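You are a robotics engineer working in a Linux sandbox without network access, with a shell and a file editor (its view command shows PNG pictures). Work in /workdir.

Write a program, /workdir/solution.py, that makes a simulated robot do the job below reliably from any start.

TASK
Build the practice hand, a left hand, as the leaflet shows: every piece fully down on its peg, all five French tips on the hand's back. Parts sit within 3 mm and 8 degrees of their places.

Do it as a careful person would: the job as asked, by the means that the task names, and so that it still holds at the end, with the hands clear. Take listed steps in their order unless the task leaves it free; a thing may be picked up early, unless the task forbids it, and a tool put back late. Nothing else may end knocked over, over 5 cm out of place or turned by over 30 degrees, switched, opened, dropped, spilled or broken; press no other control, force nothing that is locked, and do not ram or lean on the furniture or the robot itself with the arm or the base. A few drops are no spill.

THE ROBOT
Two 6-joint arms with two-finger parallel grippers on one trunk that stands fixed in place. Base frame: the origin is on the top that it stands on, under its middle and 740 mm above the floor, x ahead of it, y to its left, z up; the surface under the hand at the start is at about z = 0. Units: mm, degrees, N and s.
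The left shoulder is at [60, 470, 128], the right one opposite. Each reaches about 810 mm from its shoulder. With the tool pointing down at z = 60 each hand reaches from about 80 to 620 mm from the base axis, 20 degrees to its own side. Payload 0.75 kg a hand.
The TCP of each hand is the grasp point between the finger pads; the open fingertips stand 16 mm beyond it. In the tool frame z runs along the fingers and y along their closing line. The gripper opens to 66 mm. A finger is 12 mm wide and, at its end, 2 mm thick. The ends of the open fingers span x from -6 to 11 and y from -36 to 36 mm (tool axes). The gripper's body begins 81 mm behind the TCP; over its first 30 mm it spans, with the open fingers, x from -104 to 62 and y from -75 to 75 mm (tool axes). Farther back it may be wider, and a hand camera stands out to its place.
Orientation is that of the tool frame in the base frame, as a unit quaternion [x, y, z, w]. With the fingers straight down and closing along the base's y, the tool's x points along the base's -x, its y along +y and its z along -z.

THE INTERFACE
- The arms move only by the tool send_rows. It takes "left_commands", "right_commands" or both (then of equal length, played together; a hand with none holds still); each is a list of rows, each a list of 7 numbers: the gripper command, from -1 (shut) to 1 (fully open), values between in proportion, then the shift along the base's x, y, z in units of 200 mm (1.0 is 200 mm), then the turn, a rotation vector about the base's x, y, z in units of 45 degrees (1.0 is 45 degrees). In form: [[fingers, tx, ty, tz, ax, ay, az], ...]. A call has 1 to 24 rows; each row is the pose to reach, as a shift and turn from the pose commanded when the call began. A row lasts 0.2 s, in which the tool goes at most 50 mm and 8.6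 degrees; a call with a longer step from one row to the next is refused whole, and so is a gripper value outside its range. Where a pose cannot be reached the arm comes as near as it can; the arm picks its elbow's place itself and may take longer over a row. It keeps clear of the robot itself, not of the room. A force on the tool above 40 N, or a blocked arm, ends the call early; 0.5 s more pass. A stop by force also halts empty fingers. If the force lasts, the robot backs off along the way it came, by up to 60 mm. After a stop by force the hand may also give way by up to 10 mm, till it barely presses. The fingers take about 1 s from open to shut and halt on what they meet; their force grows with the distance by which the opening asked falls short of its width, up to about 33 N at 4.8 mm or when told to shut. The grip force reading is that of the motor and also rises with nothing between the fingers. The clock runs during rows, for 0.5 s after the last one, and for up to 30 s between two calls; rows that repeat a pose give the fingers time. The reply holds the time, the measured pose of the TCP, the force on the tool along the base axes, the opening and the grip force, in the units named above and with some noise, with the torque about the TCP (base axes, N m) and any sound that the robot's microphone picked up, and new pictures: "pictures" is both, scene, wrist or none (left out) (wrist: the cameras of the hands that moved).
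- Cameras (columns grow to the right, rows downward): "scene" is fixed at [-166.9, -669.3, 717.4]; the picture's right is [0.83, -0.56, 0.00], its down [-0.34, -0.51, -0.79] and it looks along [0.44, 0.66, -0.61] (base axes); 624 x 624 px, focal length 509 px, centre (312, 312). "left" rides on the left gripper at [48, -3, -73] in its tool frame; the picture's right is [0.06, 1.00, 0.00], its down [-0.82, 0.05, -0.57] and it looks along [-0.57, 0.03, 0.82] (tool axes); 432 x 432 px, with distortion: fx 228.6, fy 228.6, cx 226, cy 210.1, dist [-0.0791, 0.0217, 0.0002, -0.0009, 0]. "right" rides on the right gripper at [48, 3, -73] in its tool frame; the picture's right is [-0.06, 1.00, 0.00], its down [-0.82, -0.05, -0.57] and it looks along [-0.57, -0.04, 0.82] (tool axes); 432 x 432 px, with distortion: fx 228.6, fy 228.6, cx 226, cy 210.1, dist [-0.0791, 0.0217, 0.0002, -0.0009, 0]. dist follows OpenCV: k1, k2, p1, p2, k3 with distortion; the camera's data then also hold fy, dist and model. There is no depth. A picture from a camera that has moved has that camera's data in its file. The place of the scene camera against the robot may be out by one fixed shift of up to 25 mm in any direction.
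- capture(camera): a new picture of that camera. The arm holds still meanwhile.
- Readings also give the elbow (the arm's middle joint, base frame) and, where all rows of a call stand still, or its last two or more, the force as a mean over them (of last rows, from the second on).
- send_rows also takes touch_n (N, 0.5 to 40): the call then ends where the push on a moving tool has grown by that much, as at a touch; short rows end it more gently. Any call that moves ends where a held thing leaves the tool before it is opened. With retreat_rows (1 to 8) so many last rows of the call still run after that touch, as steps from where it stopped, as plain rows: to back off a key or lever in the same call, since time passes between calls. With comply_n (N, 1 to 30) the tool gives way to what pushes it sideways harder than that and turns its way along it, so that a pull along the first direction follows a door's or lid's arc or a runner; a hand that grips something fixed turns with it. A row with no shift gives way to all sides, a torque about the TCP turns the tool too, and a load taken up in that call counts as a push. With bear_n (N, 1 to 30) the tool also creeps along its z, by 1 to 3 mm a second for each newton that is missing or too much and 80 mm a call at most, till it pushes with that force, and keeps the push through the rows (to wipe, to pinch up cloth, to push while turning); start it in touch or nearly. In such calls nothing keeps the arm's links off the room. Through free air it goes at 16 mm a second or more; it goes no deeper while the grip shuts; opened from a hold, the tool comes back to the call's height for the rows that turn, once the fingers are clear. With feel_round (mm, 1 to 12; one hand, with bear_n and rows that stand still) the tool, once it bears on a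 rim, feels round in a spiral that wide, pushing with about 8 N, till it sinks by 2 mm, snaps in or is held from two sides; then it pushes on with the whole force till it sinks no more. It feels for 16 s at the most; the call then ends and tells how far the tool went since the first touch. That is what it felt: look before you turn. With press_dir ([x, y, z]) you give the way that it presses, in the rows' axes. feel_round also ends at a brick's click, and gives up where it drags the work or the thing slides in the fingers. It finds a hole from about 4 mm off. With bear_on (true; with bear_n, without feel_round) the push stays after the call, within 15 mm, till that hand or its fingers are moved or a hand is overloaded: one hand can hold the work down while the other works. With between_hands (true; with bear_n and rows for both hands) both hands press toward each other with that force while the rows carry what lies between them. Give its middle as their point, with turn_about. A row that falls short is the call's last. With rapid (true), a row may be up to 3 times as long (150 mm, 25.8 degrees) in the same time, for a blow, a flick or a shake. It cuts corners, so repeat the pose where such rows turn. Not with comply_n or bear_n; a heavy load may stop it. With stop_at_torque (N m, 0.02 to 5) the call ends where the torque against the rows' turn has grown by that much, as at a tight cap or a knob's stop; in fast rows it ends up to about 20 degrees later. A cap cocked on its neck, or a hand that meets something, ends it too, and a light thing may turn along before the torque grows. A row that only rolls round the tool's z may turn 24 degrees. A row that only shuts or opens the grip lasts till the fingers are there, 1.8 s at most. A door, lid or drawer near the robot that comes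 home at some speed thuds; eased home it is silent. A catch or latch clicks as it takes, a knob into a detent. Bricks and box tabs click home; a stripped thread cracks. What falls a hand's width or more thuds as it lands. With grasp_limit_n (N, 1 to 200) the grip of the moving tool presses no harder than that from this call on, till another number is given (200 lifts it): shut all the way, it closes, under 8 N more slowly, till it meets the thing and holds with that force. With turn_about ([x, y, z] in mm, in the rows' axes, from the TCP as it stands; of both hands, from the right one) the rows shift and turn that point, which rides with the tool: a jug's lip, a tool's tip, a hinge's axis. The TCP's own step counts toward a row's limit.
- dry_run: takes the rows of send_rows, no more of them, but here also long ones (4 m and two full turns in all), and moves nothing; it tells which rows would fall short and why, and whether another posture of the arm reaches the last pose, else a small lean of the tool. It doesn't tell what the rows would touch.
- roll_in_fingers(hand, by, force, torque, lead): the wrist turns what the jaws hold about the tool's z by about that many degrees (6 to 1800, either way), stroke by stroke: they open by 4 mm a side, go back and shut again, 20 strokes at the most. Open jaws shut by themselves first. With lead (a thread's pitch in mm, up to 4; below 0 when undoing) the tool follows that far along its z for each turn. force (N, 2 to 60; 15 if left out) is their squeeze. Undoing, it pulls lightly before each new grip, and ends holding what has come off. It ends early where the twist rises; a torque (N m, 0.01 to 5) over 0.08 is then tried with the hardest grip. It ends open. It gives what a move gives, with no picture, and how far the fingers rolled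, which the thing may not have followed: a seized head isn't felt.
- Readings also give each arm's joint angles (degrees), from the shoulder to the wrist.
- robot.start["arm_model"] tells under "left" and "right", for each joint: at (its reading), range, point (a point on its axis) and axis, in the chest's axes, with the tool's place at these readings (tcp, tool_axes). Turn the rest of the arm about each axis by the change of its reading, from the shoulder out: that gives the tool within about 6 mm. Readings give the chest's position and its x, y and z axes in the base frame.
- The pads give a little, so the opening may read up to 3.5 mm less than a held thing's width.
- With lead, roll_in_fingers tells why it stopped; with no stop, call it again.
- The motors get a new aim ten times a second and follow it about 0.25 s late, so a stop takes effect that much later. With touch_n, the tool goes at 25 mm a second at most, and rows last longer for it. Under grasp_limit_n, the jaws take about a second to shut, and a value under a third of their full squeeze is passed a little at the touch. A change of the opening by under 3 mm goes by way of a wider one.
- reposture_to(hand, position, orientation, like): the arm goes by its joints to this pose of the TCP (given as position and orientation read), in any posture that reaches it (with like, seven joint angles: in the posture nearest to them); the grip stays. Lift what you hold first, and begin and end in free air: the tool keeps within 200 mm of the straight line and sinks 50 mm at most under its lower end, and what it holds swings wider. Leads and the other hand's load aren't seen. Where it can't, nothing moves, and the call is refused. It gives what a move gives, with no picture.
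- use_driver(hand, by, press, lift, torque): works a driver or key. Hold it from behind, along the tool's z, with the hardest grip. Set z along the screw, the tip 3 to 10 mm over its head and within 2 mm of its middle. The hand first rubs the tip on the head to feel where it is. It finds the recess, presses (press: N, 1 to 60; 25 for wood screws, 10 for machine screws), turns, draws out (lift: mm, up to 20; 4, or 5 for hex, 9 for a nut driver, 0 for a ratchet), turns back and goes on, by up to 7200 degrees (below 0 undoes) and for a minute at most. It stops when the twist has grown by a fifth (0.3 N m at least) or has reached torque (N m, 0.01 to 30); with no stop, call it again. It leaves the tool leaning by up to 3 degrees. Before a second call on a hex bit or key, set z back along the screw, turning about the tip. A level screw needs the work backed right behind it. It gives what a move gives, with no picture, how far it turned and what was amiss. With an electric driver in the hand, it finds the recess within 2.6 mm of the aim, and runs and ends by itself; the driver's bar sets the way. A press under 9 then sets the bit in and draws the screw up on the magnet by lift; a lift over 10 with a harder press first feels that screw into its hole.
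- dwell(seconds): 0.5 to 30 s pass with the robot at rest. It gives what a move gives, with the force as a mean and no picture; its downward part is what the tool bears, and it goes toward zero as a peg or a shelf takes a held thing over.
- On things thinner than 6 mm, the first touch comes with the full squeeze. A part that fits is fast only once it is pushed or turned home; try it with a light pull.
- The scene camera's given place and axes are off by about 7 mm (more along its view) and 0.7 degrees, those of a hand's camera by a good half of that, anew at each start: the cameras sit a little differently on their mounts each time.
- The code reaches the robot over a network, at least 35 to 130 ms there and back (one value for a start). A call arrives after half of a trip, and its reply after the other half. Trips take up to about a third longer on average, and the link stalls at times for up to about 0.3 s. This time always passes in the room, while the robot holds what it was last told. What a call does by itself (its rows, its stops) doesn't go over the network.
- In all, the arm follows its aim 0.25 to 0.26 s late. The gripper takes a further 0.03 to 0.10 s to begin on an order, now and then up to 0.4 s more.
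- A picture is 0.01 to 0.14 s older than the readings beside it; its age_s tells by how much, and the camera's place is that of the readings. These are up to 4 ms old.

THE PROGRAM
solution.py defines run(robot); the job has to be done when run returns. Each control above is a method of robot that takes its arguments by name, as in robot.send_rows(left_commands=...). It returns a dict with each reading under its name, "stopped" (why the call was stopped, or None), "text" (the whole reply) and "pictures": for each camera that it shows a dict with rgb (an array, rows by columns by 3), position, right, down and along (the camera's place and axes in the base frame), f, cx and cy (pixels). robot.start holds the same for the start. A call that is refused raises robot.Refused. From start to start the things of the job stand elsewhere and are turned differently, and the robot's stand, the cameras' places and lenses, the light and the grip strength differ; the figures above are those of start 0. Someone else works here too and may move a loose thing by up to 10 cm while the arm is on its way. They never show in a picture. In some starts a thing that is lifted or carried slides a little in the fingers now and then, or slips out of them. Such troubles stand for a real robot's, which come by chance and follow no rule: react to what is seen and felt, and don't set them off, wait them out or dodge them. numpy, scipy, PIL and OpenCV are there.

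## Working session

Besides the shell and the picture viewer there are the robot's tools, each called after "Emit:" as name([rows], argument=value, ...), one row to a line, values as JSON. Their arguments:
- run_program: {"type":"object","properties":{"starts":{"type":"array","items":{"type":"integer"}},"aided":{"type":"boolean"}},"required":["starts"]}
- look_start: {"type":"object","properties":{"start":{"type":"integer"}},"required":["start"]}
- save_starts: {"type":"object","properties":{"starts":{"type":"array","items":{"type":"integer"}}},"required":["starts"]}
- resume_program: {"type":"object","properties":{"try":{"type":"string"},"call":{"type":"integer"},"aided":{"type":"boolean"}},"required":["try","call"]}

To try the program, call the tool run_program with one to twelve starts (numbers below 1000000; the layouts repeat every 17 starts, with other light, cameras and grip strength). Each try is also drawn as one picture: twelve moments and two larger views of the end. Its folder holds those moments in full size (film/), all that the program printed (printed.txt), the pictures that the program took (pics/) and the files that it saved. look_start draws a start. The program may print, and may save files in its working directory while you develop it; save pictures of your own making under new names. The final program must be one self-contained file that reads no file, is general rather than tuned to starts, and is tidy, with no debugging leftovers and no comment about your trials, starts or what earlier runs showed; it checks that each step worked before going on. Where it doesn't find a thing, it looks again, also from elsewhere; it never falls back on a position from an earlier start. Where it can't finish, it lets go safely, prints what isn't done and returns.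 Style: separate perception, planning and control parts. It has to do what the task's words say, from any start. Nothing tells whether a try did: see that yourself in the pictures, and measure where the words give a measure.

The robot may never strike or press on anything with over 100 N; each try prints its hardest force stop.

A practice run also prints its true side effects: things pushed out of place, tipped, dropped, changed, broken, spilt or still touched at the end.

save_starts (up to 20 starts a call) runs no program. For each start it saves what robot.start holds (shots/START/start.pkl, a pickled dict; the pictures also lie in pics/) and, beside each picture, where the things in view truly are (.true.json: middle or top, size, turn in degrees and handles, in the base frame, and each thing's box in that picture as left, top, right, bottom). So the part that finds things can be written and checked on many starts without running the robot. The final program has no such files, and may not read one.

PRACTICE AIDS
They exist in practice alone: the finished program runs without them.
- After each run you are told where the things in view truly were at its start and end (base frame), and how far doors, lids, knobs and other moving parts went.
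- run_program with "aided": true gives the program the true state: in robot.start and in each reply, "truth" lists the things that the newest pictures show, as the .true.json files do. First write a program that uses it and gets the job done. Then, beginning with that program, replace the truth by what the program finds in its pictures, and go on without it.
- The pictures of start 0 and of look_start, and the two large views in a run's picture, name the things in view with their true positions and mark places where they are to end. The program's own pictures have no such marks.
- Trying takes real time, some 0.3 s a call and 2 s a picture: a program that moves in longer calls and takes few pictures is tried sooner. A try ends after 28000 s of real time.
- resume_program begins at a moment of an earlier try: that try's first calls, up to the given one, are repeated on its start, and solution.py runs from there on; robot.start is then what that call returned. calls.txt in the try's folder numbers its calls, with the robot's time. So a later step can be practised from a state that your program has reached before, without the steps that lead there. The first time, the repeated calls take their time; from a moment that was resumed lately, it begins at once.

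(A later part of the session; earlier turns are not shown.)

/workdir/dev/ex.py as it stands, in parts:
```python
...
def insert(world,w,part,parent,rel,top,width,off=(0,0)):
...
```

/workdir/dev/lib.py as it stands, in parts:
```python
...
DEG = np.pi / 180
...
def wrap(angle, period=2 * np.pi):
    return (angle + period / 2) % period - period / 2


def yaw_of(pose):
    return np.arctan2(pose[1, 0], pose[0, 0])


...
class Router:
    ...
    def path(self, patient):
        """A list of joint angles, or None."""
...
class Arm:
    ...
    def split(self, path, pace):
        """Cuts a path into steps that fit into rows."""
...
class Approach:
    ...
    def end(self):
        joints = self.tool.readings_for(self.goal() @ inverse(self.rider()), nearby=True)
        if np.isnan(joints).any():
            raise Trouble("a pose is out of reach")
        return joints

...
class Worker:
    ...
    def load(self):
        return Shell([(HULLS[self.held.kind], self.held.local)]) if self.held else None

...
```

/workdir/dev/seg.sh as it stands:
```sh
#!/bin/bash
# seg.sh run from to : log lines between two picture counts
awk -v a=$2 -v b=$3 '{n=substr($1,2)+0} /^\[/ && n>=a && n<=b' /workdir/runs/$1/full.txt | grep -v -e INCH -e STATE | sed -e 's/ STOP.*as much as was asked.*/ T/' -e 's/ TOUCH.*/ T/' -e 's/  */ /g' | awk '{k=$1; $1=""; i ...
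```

```bash
cd /workdir; python -c "
import pickle
s=pickle.load(open('shots/0/start.pkl','rb'))
for h in ('left','right'):
    m=s['arm_model'][h]
    print({k:(v['range'] if isinstance(v,dict) and 'range' in v else None) for k,v in m.items()} if isinstance(m,dict) and 'joints' not in m else [j['range'] for j in m['joints']])
"; dev/seg.sh 023_start13 23 29; dev/seg.sh 023_start13 273 274;  cat src/f_finding.py | sed -n 120,330p
```

```text
{'at': None, 'range': None, 'point': None, 'axis': None, 'slides': None, 'tcp': None, 'tool_axes': None}
{'at': None, 'range': None, 'point': None, 'axis': None, 'slides': None, 'tcp': None, 'tool_axes': None}

[23] MOVE palm palm [ 406. -299. 52.] True right 1.0 seat |
[24] seen 0.89 | -0.45 -0.21 26.8 | 0.27 0.01 10.6 | -0.36 1.14 4.6 | 0.36 -0.26 1.2 |
[25] seen 0.86 | 0.36 -0.46 13.4 | -0.04 -0.78 5.3 | 0.27 0.54 2.6 | 0.82 0.49 1.2 | grasp 0.8 0.5 1.2 -0.1 -0.0 -0.1 | width 25.2 of 29.2 |
[26] seen 0.74 | held 0.74 |
[27] hold -0.4 -0.4 0.3 -0.1 -0.5 -0.0 | held 0.68 |
[28] askew 1.8 -2.3 0.1 40.2 -0.6 1.4 0.5 | askew 1.8 -2.3 0.1 40.2 -0.6 1.4 0.5 | -2.27 0.12 10.2 | 0.81 -2.12 6.7 | -0.42 -1.38 0.6 |
[29] seen 0.74 0.54 | seen -1.1 -0.4 27.4 -0.7 2.2 0.0 0.70 | -1.09 -0.35 -0.6 | askew 2.5 -1.1 -0.4 27.4 -0.7 2.2 0.0 | askew 0.4 -0.9 -2.1 25.5 -0.3 0.0 0.0 | TROUBLE the palm sits badly in the jaws [378. -14. 165.] | short [ -0. 7. -4. -13. -4. -8.] [ 83. 3. 113. 0. 58. 6.] clock: 350.7 | short [ -0. 7. -4. -13. -5. -8.] [ 83


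[273] askew 3.2 0.5 -0.2 25.1 0.7 -0.1 -2.1 | askew 0.3 -1.0 0.2 24.2 -0.8 0.4 0.3 | -0.98 0.20 21.2 | -0.65 2.87 8.2 | -0.83 -0.09 -1.3 | down -0.3 0.2 0.2 -0.6 0.5 0.4 | TROUBLE2 a move was refused: row 1 steps farther than a row can; nothing moved | fingertip None 192 1019 0.72 | short joint 0 56 816 0.34 | fingertip 180 40 7
[274] MOVE little fingertip fingertip [ 95. 312. 12.] True left 2.4 seat |

def patches(world, sights, stuffs, least_area, step=3.0):
    """Points of each patch of the table where most sights show these stuffs, the largest patch first."""
    grid = level_grid((270, 0, 0), (390, 560), step)
    grid[..., 2] = floor_under(sights[0].board, grid) + 6
    pro, contra = np.zeros((2, *grid.shape[:2]))
    for sight in sights:
        like = sight.sample(grid) * (np.linalg.norm(grid - sight.pose[:3, 3], axis=2) * sight.picture.pixel < 2.4)[..., None]
        pro += like[..., stuffs].sum(2) > 0.6
        contra += like[..., TEAL] + like[..., GREY] > 0.8
    found = np.uint8((pro > 0) & (pro >= 1.5 * contra) & world.open_table(grid))
    count, labels = cv2.connectedComponents(cv2.morphologyEx(found, cv2.MORPH_CLOSE, np.ones((3, 3), np.uint8)))
    groups = [grid[(labels == n) & (found > 0)] for n in range(1, count)]
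    return sorted((group for group in groups if len(group) * step ** 2 >= least_area), key=len, reverse=True)


@functools.lru_cache(None)
def resting(kind, roll):
    """A piece's pose on the floor with its middle over the origin: standing, or lying on the side that the roll gives."""
    poses = [np.eye(4)] if roll is None else [turn(1, pitch * DEG) @ turn(2, roll * DEG) for pitch in range(80, 101)]
    heights = [carry(pose, MIDDLES[kind])[2] - carry(pose, CORNERS[kind])[:, 2].min() for pose in poses]
    pose = poses[np.argmin(heights)]
    return shift(*(0, 0, min(heights)) - carry(pose, MIDDLES[kind])) @ pose


class Guess:
    """A piece at a place on the floor. Roll and yaw are in degrees."""

    def __init__(self, kind, roll, yaw, place, score=0.0):
        self.kind, self.roll, self.yaw, self.place, self.score = kind, roll, yaw, place, score

    @property
    def pose(self):
        return shift(*self.place) @ turn(2, self.yaw * DEG) @ resting(self.kind, self.roll)


class Matcher:
    """Slides the shadows of pieces over sights laid flat, to find what explains their colours best."""

    def __init__(self, sights, place, half, step):
        self.grid, self.step, self.layers = level_grid(place, (half, half), step), step, []
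        board = floor_under(sights[0][0].board, self.grid) > 0
        for sight, worth in sights:
            skin, plain, pink, gold, _, teal, _, _ = np.moveaxis(sight.sample(self.grid), -1, 0)
            floor = teal + plain * ~board
            gains = (skin + 0.5 * pink + 0.3 * gold - floor, plain * board - teal, pink + 0.6 * skin - floor, gold + 0.2 * skin - floor)
            self.layers.append((sight.pose[:3, 3], np.float32(gains) * np.float32(worth * abs(sight.way(place)[2]) * step ** 2)))

    def match(self, guess, reach):
        """The guess at its best place within reach."""
        margin, pose, corner = int(reach / self.step), guess.pose, self.grid[0, 0]
        solids = [(carry(pose, solid.points), carry(pose, solid.middle), solid.stuff) for solid in SHAPES[guess.kind]]
        scores = np.zeros((2 * margin + 1, 2 * margin + 1), np.float32)
        for eye, gains in self.layers:
            solids.sort(key=lambda solid: -(solid[1] - eye) @ (solid[1] - eye))
            shadows = [((eye + (points - eye) * (eye[2] - corner[2]) / (eye[2] - points[:, 2:]) - corner)[:, :2] / self.step)
                       for points, _, _ in solids]
            low = np.clip(np.vstack(shadows).min(0).astype(int) - 1, margin, len(self.grid) - margin - 2)
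            high = np.clip(np.vstack(shadows).max(0).astype(int) + 2, low + 1, len(self.grid) - margin)
            drawn = np.zeros((high - low)[::-1] * 3, np.uint8)
            for shadow, (_, _, stuff) in zip(shadows, solids):
                cv2.fillConvexPoly(drawn, cv2.convexHull(np.int32((shadow - low) * 3 + 1.5)), stuff + 1)
            for stuff in {solid[2] for solid in solids}:
                share = cv2.resize(np.float32(drawn == stuff + 1), tuple(high - low), interpolation=cv2.INTER_AREA)
                window = gains[stuff, low[1] - margin:high[1] + margin, low[0] - margin:high[0] + margin]
                scores += cv2.matchTemplate(window, share, cv2.TM_CCORR)
        _, score, _, at = cv2.minMaxLoc(scores)
        return Guess(guess.kind, guess.roll, guess.yaw, guess.place + np.r_[np.subtract(at, margin), 0] * self.step, score)


def best_of(guesses):
    return max(guesses, key=lambda guess: guess.score)


def rough_guesses(sights, place, kinds, reach, step):
    """For each kind: the best guess that it stands, and the best that it lies either way round."""
    matcher, found = Matcher(sights, place, reach + 50 * step, step), []
    for kind in kinds:
        yaws = range(0, 180 if kind in EITHER_WAY else 360, 20 if step > 2 else 45)
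        found.append(best_of(matcher.match(Guess(kind, None, yaw, place), reach) for yaw in yaws))
        for roll in {"cuff": (), "palm": (90, 270)}.get(kind, (90,)):
            lying = best_of(matcher.match(Guess(kind, roll, yaw, place), reach) for yaw in range(0, 360, 20))
            found += [lying, matcher.match(Guess(kind, roll, lying.yaw + 180, place), reach)]
    return found


def refined(sights, guess):
    big = HULLS[guess.kind].radius > 30
    step, circle = 1.2 if big else 0.7, 180 if guess.kind in EITHER_WAY else 360
    guess.place[2] = floor_under(sights[0][0].board, guess.place, 2)
    matcher = Matcher(sights, guess.place, 110 * step, step)
    guess = matcher.match(guess, 9)
    if not big and guess.roll is None:
        guess = best_of(matcher.match(Guess(guess.kind, None, yaw, guess.place), 3) for yaw in range(0, circle, 20))
    guess = best_of(matcher.match(Guess(guess.kind, guess.roll, guess.yaw + more, guess.place), 3) for more in range(-12, 13, 4))
    if not big and guess.roll is not None:
        guess = best_of(matcher.match(Guess(guess.kind, roll, guess.yaw, guess.place), 3) for roll in range(0, circle, 30))
    return guess


def recognise(sights, place):
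    """Guesses of what is at a place, the best first; sights come with their worth."""
    place = np.r_[place[:2], floor_under(sights[0][0].board, place)]
    big = [kind for kind in NEEDED if HULLS[kind].radius > 30]
    guesses = rough_guesses(sights, place, [kind for kind in NEEDED if kind not in big], 24, 1.5)
    guesses += rough_guesses(sights, place, big, 45, 3)
    guesses.sort(key=lambda guess: -guess.score)
    close = [guess for guess in guesses[:7] if guess.score > 0.72 * guesses[0].score]
    return sorted((refined(sights, guess) for guess in close), key=lambda guess: -guess.score)


def agreement(views, thing):
    """How well a thing's outline lay on edges at the last fit; 0 if it was not in view."""
    seen = [view.edges[thing] for view in views if thing in view.edges]
    return np.average([edges.agreement() for edges in seen], weights=[len(edges.points) for edges in seen]) if seen else 0.0


def add_guess(world, guess):
    """Adds a piece that rests on the floor, or on the board's edge."""
    piece = world.add(guess.kind, None, guess.pose, np.zeros(6))
    edge = abs((abs(carry(inverse(world.board.pose), guess.place)[:2]) - np.array(BOARD_SIZE) / 2).max())
    askew = edge < HULLS[guess.kind].radius
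    level = shift(*MIDDLES[guess.kind]) @ make_pose(guess.pose[:3, :3].T, 0)
    piece.loosen(spread(3, 2 if askew else 0.4, 5 if askew else 0.5, 12), level)
    if guess.roll is not None:
        piece.loosen(spread(0, 0, 2, 5 if guess.kind == "palm" else 20))
    return piece


def confirm(world, views, guesses):
    """Adds the guess whose colours and outline together match the views best."""
    belief, scores = world.belief, []
    before = belief.mean.copy(), belief.cov.copy()
    for guess in guesses:
        piece = add_guess(world, guess)
        world.fit(views, [piece], MEDIUM)
        scores.append(guess.score * agreement(views, piece))
        log(f"    {guess.kind} {guess.roll} {guess.yaw} {guess.score:.0f} {agreement(views, piece):.2f}", level=2)  #dbg
        world.remove(piece)
        belief.mean[:], belief.cov[:] = before
    piece = add_guess(world, guesses[np.argmax(scores)])
    world.fit(views, [piece], MEDIUM)
    return piece


def refit_held(world, view, piece):
    """Fits a held piece anew, as it may have slid or swung between the jaws. Tells how well its outline was found."""
    belief, pad, anchor, tries = world.belief, shift(*PAD), piece.anchor, []
    piece.loosen(np.array([1.5, 0.2, 1.5, 1.5 * DEG, 4 * DEG, 1.5 * DEG]), inverse(piece.local) @ pad)
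    before, down = (belief.mean.copy(), belief.cov.copy()), unit(-piece.parent.pose[2, :3] * (1, 0, 1))
    for slide, swing in ((0, 0), (4, 0), (8, 0), *((0, way * angle) for angle in (10, 20, 32, 45, 60, 75) for way in (-1, 1))):
        belief.mean[:], belief.cov[:] = before
        piece.anchor = shift(*slide * down) @ pad @ turn(1, swing * DEG) @ inverse(pad) @ anchor
        world.check([view], MEDIUM)
        tries.append((agreement([view], piece) - 0.06 * bool(tries), piece.anchor, belief.mean.copy(), belief.cov.copy()))
        if tries[0][0] > 0.5:
            break
    score, piece.anchor, belief.mean[:], belief.cov[:] = max(tries, key=lambda entry: entry[0])
    log("      held", *[f"{entry[0]:.2f}" for entry in tries], level=2)  #dbg
    if len(tries) > 1: world.fit([view], [piece], FINE[-1:])  #dbg
    return score


def drop_missing(world, sights):
    """Forgets the loose pieces whose places the sights show to be empty."""
    for piece in world.loose():
        shares = [share for sight in sights for share, seen in [sight.support(piece.kind, piece.pose)]
                  if seen > 0.7 and sight.worth(piece.middle * (1, 1, 0)) > 0.3]
        if shares and max(shares) < 0.4:
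            log(f"  gone: {piece.kind} {piece.middle.round()} {np.round(shares, 2)}")  #dbg
            world.remove(piece)


def add_new(world, sights, views=None, around=None, reach=0.0):
    """Adds the pieces that the sights show and that are not yet known. Close views also judge their outlines."""
    added = []
    for sight in sights:
        sight.leave_out(world.things)
    for patch in patches(world, sights, [SKIN, GOLD], 60) * 2:
        left = patch[sum(sight.sample(patch[None])[0][:, [SKIN, GOLD]].sum(1) for sight in sights) > 0.6]
        if len(left) < max(6, 0.3 * len(patch)) or reach and np.linalg.norm((left.mean(0) - around)[:2]) > reach:
            continue
        chosen = best_sights(sights, left.mean(0))
        guesses = recognise(chosen, left.mean(0)) if chosen and chosen[0][1] > 0.2 and len(world.things) < 30 else []
        if guesses and world.open_table(guesses[0].place) and np.median(
                [share * min(1, 2 * seen) for sight, _ in chosen for share, seen in [sight.support(guesses[0].kind, guesses[0].pose)]]) > 0.55:
            added.append(confirm(world, views, guesses[:5]) if views else add_guess(world, guesses[0]))
            for sight in sights:
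                sight.leave_out(world.things)
    return added


def cloth_balls(world, sights):
    """Balls that cover any cloth on the table."""
    balls = [np.zeros((0, 4))]
    for patch in patches(world, sights, [PINK], 2500):
        points = thinned(patch, 14) * (1, 1, 0)
        inside = -Solid(np.vstack([points - (0, 0, 500), points + (0, 0, 500)])).distance(points)
        balls.append(np.c_[points, np.minimum(14 + inside, 75)])
    return np.vstack(balls)
```

```bash
cd /workdir; python -c "
import pickle
s=pickle.load(open('shots/0/start.pkl','rb'))
for h in ('left','right'):
    print(s['arm_model'][h]['range'])
"; grep -n -A3 '^\[29\].*TROUBLE' runs/023_start13/full.txt | cut -c1-400; grep -A14 '^\[29\].*short' runs/023_start13/full.txt | head -18| cut -c1-300; grep -n -B1 -A1 "refus" runs/023_start13/calls.txt | cut -c1-400 | head
```

```text
[[-175.0, 175.0], [-104.0, 70.0], [0.0, 0.0], [2.0, 178.0], [-175.0, 175.0], [-105.0, 126.0], [-175.0, 175.0]]
[[-175.0, 175.0], [-104.0, 70.0], [0.0, 0.0], [2.0, 178.0], [-175.0, 175.0], [-105.0, 126.0], [-175.0, 175.0]]
154:[29]     TROUBLE the palm sits badly in the jaws [378. -14. 165.]
155-[29]     short [ -0.   7.  -4. -13.  -4.  -8.] [ 83.   3. 113.   0.  58.   6.] clock: 350.7
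156-left_position: [287.1, 0.4, 150.8]
157-left_orientation: [-0.017, 0.834, 0.015, 0.552]
[29]     short [ -0.   7.  -4. -13.  -4.  -8.] [ 83.   3. 113.   0.  58.   6.] clock: 350.7
left_position: [287.1, 0.4, 150.8]
left_orientation: [-0.017, 0.834, 0.015, 0.552]
left_wrist_force: [-0.3, -0.4, 0.8]
left_wrist_torque: [-0.02, 0.04, -0.04]
left_gripper_width: 66.0
left_gripper_force: 0.1
left_joint angles: [84.8, 31.4, 0.0, 83.1, -69.8, 78.6, 111.5]
left_elbow: [79.
[29]     short [ -0.   7.  -4. -13.  -5.  -8.] [ 83.   3. 113.   0.  58.   6.] clock: 351.5
left_position: [287.1, 0.4, 150.8]
left_orientation: [-0.017, 0.834, 0.015, 0.552]
left_wrist_force: [-0.9, 0.6, 2.1]
left_wrist_torque: [0.0, 0.05, -0.02]
left_gripper_width: 66.0
left_gripper_force: 0.1
left_joint angles: [84.8, 31.4, 0.0, 83.1, -69.8, 78.6, 111.5]
left_elbow: [79.0, 
```

```bash
cd /workdir; cat > dev/endcmp.py <<'E'
import sys,glob,json; sys.path.insert(0,'/workdir/dev')
from dbg import *
for d in sorted(glob.glob('/workdir/runs/'+sys.argv[1])):
    spy,job=pickle.load(open(d+'/end.pkl','rb')); w=job.world
    print(d[14:],' '.join('%s%.0f'%(s.kind[0],wrap(yaw_of(s.piece.pose)-90*DEG,np.pi)/DEG) for s in job.seats if s.piece))
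E
python dev/endcmp.py '023_start[145]*'; ls runs/023_start4 | grep -v -e jpg -e adv; grep -h -A12 "MOVE cuff" runs/023_start15/full.txt | grep -c . ; dev/seg.sh 023_start15 27 31; dev/seg.sh 023_start4 45 70 | grep -e MOVE -e left -e hold | cut -c1-200
```

```text
023_start1 w-0 c-0 p-1 t-1 l-2 l0 l-2 l-1 s-3 s-2 s-4 s-1 t-2 f-3 f-5 f-1 f-1
023_start13 w-1 c-0 p0 t1 l3 l1 l-0 l0 s6 s-4 s-2 s-3 t0 f4 f-2 f-3
023_start14 w1 c-1 p0 t1 l-0 l-2 l0 l0 s-0 s-3 s0 s0 t2 f0 f-3 f1 f-1
023_start15 w-0 c-2 p-1 t-0 l-1 l-1 l-1 l-1 s2 s-1 s-1 s-1 t-2 f1 f-2 f-1 f-4
023_start4 w-1 c0 p-1 t-0 l-2 l-2 l-3 l-3 s2 s-2 s-0 s-3 t3 f2 f-7 f-1 f-3
023_start5 w1 c2 p0 t2 l1 l2 l-0 l1 s-0 s1 s-1 s-0 t-0 f-1 f1 f-1 f1
calls.txt
end.pkl
film
film.png
full.txt
pics
printed.txt
solution.py
13

[27] hold -0.3 0.2 0.1 2.1 0.1 4.3 | held 0.87 |
[28] askew 0.5 0.9 0.2 26.4 0.4 0.9 0.4 | askew 0.5 0.9 0.2 26.4 0.4 0.9 0.4 | 0.87 0.15 14.4 | 1.17 -0.17 6.7 | -0.76 0.36 -0.2 |
[29] seen 0.88 0.59 | seen -1.5 -0.0 10.4 1.1 2.0 -0.1 0.60 | -1.49 -0.02 6.4 | 1.14 -0.55 6.5 | 0.14 -0.17 2.4 |
[30] seen 0.78 0.67 | seen 0.0 -0.1 6.0 1.2 1.6 -0.4 0.60 | 0.01 -0.09 3.5 | -0.23 0.30 1.0 | gate -0.2 0.3 3.5 1.2 1.6 -0.4 True | T | felt 0.5 0.4 0.9 1.0 1.3 -0.6 True | felt 1.9 0.3 0.8 1.0 0.9 -0.5 False |
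[31] seen 0.84 0.69 | seen 1.8 -0.1 0.8 1.0 0.3 -0.8 0.58 |

[45] MOVE little finger's long joint long joint [ 462. -119. 27.] True right 0.7 seat |
[48] MOVE little finger's long joint long joint [ 462. -119. 27.] True right 0.4 seat |
[52] hold -1.3 0.1 1.4 -1.3 -0.4 0.0 | held 0.82 |
[57] seen 0.92 0.79 | seen -0.0 -0.2 -0.4 0.6 0.2 -0.1 0.70 | left -0.0 -0.2 -0.4 0.6 0.2 -0.1 0.87 |
[59] MOVE ring finger's long joint long joint [205. 356. 20.] True left 1.6 seat |
[63] hold 0.1 0.1 -0.4 1.8 1.3 1.6 | held 0.72 |
[68] seen 0.79 0.73 | seen 0.1 0.1 0.2 -0.1 0.2 -0.6 0.73 | left 0.1 0.1 0.2 -0.1 0.2 -0.6 0.77 |
[70] MOVE middle finger's long joint long joint [186. -81. 26.] True left 1.1 seat |
```

```bash
cd /workdir; cat > dev/t33.py <<'E'
import glob,numpy as np
np.set_printoptions(linewidth=200,suppress=True,precision=2)
rows=[]
for d in sorted(glob.glob('/workdir/runs/023*')):
    last=None; name=''; L=[l.split() for l in open(d+'/full.txt') if l.startswith('[')]
    for i,w in enumerate(L):
        if len(w)<2: continue
        if w[1]=='MOVE': name=' '.join(w[2:4]); k=0
        if w[1]=='gate':
            nxt=[x for x in L[i+1:i+6] if x[1] in('INCH','felt')]
            if len(nxt)<2 or nxt[0][1]!='INCH': continue
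            v=np.array(nxt[0][4:],float).reshape(5,6); g=np.array(w[2:5],float); f=np.array(nxt[1][2:5],float); k+=1
            if 'thumb tip' in name and k<3: print(d[-2:],w[0],nxt[0][2:4],'q',v[0].round(),'ask',v[2][[0,1,2,3,4]],'jump',v[3][[0,2,4]],'got',v[4][:5],g,f)
E
python dev/t33.py
```

```text
t1 [160] ['left', '0'] q [ 50.  11.  85.   6.  77. 143.] ask [ 0.79  0.    3.48  0.   -5.95] jump [ 0.  0. -0.] got [ 0.67 -0.05  3.28 -0.12 -5.57] [-0.2  0.1 16.4] [-0.5  0.8 -0.8]
13 [168] ['left', '1'] q [ 63.   7. 109. -60.  36. 118.] ask [ 0.44  2.82 -1.3   0.    0.  ] jump [ 0.   -0.48  0.  ] got [-0.08  0.83 -0.54 -0.03  0.35] [ 0.6 -0.1 15.5] [ 1.6 -2.5 11.9]
13 [170] ['left', '0'] q [ 60.   6. 106. -45.  35. 105.] ask [ 0.47  2.93 -1.35  0.    0.  ] jump [ 0. -0. -0.] got [ 0.21  2.73 -1.35 -0.56 -0.28] [ 0.5  0.3 16.2] [-0.7 -2.6  0.4]
14 [185] ['left', '0'] q [ 56.   7.  93.  16.  62. -33.] ask [ 0.91  0.    3.56  0.   -6.46] jump [ 0.  0. -0.] got [ 0.65 -0.12  3.31  0.11 -5.77] [ 0.1  0.4 15. ] [ 0.7 -0.4 -0.1]
15 [151] ['left', '0'] q [ 48.  -4. 112.  28.  51. -58.] ask [ 2.13  0.    3.59  0.   -7.65] jump [ 0.45  0.   -0.  ] got [ 1.85 -0.22  3.62  0.05 -7.62] [ 0.2 -0.6 14.4] [-0.2  1.3 -0.7]
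t4 [149] ['left', '1'] q [ 45.  19.  76.  19.  71. -51.] ask [ 0.98  0.    3.52  0.   -5.87] jump [ 0.  0. -0.] got [ 0.23 -0.28  1.29 -0.04 -2.32] [ 0.3  0.5 16.4] [-0.7 -1.1 11.9]
t4 [151] ['left', '1'] q [ 44.  20.  74.  21.  72. -50.] ask [ 0.98  0.    3.4   0.   -5.51] jump [ 0.  0. -0.] got [ 0.81 -0.11  3.31 -0.09 -5.26] [-0.2 -0.2 16. ] [ 0.6 -1.1 -0.8]
t5 [162] ['left', '1'] q [ 57.   7.  93.  13.  61. -33.] ask [ 0.91  0.    3.55  0.   -6.38] jump [ 0.  0. -0.] got [ 0.16 -0.28  0.89 -0.18 -0.96] [-0.4 -0.  14.7] [ 1.2  0.5 12.8]
t5 [164] ['left', '1'] q [ 57.   8.  91.  13.  64. -32.] ask [ 0.84  0.    3.27  0.   -5.86] jump [ 0.  0. -0.] got [ 1.   -0.    2.75 -0.36 -4.81] [ 0. -0. 14.] [ 0.2  1.4 -0.4]
t8 [146] ['left', '1'] q [ 44.  -1. 110.  18.  34.   9.] ask [ 0.69  3.01 -1.19  0.    0.  ] jump [ 0. -0.  0.] got [-0.34  1.15 -0.78  0.62  0.19] [-0.5  0.5 16. ] [-0.4 -3.3 11.7]
t8 [148] ['left', '1'] q [ 43.  -0. 110.  22.  34.   7.] ask [ 0.7   2.9  -1.11  0.    0.  ] jump [ 0. -0. -0.] got [-0.2   0.8  -0.52  0.27  0.37] [-0.5 -0.1 15.5] [ 0.3 -2.  12.2]
t8 [187] ['left', '1'] q [ 48.  25.  65.  -1.  92. 141.] ask [ 0.57  0.    2.74  0.   -4.21] jump [ 0.45  0.48 -0.  ] got [-0.09 -0.01  0.32 -0.02 -0.54] [-0.6 -0.3 13.5] [ 0.  -1.5 12.1]
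t8 [189] ['left', '1'] q [ 48.  27.  63.   0.  95. 139.] ask [ 0.6   0.    2.7   0.   -4.26] jump [ 0.  0. -0.] got [ 0.16 -0.04  0.49 -0.57 -0.53] [ 0.3  0.1 13.8] [ 1.9 -0.7 12. ]
t8 [230] ['left', '0'] q [ 45.  18.  75.   6.  82. 133.] ask [ 0.77  0.    3.2   0.   -5.18] jump [ 0.  0. -0.] got [ 0.83 -0.02  3.19  0.03 -5.16] [ 0.3 -0.1 15.4] [-0.3  0.5 -2.5]
```

```bash
cd /workdir; cat > dev/t34.py <<'E'
import glob,sys,numpy as np
np.set_printoptions(linewidth=200,suppress=True,precision=2)
rows=[]
for d in sorted(glob.glob('/workdir/runs/'+sys.argv[1])):
    L=[l.split() for l in open(d+'/full.txt') if l.startswith('[')]
    for i,w in enumerate(L):
        if len(w)<2: continue
        if w[1]=='MOVE': name=' '.join(w[2:5]); k=0
        if w[1]=='gate':
            nxt=[x for x in L[i+1:i+6] if x[1] in('INCH','felt')]
            if len(nxt)<2 or nxt[0][1]!='INCH' or 'cuff' in name: continue
            rest=[x[1] for x in L[i+1:] if len(x)>1 and x[1] in('gate','left','MOVE')]
            v=np.array(nxt[0][4:],float).reshape(5,6); g=np.array(w[2:5],float); f=np.array(nxt[1][2:5],float); k+=1
            if k<3: rows.append([rest[:1]==['left'],*v[0][[1,2,3,4]],v[2][1]!=0,*g[:2],*(f-g)[:2],f[2]])
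R=np.array(rows,float); print(len(R),R[:,0].mean())
for nm,c,edges in(('j5',R[:,4],(0,40,50,60,75,90,130)),('j4',abs(R[:,3]),(0,10,20,35,50,180)),('j3',R[:,2],(0,70,90,110,130,180)),('trio2',R[:,5],(0,.5,2)),('gate',np.hypot(R[:,6],R[:,7]),(0,.3,.5,.7,1,9))):
    print(nm,*['%g:%d/%d(%.1f)'%(a,R[m,0].sum(),m.sum(),np.hypot(R[m,8],R[m,9]).mean()) for a,b in zip(edges,edges[1:]) for m in[(c>=a)&(c<b)] if m.any()])
E
python dev/t34.py '023*'
```

```text
138 0.7608695652173914
j5 0:1/4(2.9) 50:3/4(1.4) 60:26/35(1.2) 75:56/69(1.0) 90:19/26(1.1)
j4 0:64/77(1.1) 10:32/48(1.1) 20:8/11(1.2) 35:1/1(3.1) 50:0/1(2.6)
j3 0:84/110(1.1) 70:15/17(1.1) 90:5/9(1.9) 110:1/2(2.0)
trio2 0:104/134(1.1) 0.5:1/4(2.9)
gate 0:26/26(0.9) 0.3:24/37(1.0) 0.5:40/53(1.2) 0.7:6/11(1.5) 1:9/11(1.6)
```

```bash
cd /workdir; cat > dev/t35.py <<'E'
import glob,sys,numpy as np,collections
D=collections.defaultdict(list)
for d in sorted(glob.glob('/workdir/runs/'+sys.argv[1])):
    L=[l.split() for l in open(d+'/full.txt') if l.startswith('[')]
    for i,w in enumerate(L):
        if len(w)<2: continue
        if w[1]=='MOVE': name=[k for k in('wrist','cuff','palm','thumb joint','thumb tip','long','short','fingertip') if k in ' '.join(w)][0]; k=0
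        if w[1]=='seen' and len(w)==9:
            k+=1
            if k<3: D[name].append(float(w[8]))
for k,v in D.items(): print(k,len(v),np.sort(v)[:8],np.median(v))
E
python dev/t35.py '023_start[1459]*'
```

```text
wrist 12 [0.45 0.46 0.5  0.52 0.56 0.57 0.6  0.61] 0.585
cuff 12 [0.49 0.52 0.53 0.54 0.6  0.6  0.6  0.63] 0.6
palm 13 [0.59 0.6  0.63 0.68 0.69 0.7  0.72 0.73] 0.72
thumb joint 12 [0.64 0.65 0.79 0.79 0.79 0.79 0.8  0.8 ] 0.795
long 48 [0.4  0.42 0.46 0.47 0.68 0.69 0.7  0.73] 0.8
short 48 [0.56 0.57 0.59 0.62 0.62 0.63 0.66 0.67] 0.77
thumb tip 12 [0.56 0.57 0.65 0.67 0.74 0.74 0.79 0.84] 0.765
fingertip 54 [0.04 0.05 0.05 0.06 0.07 0.07 0.08 0.1 ] 0.76
```

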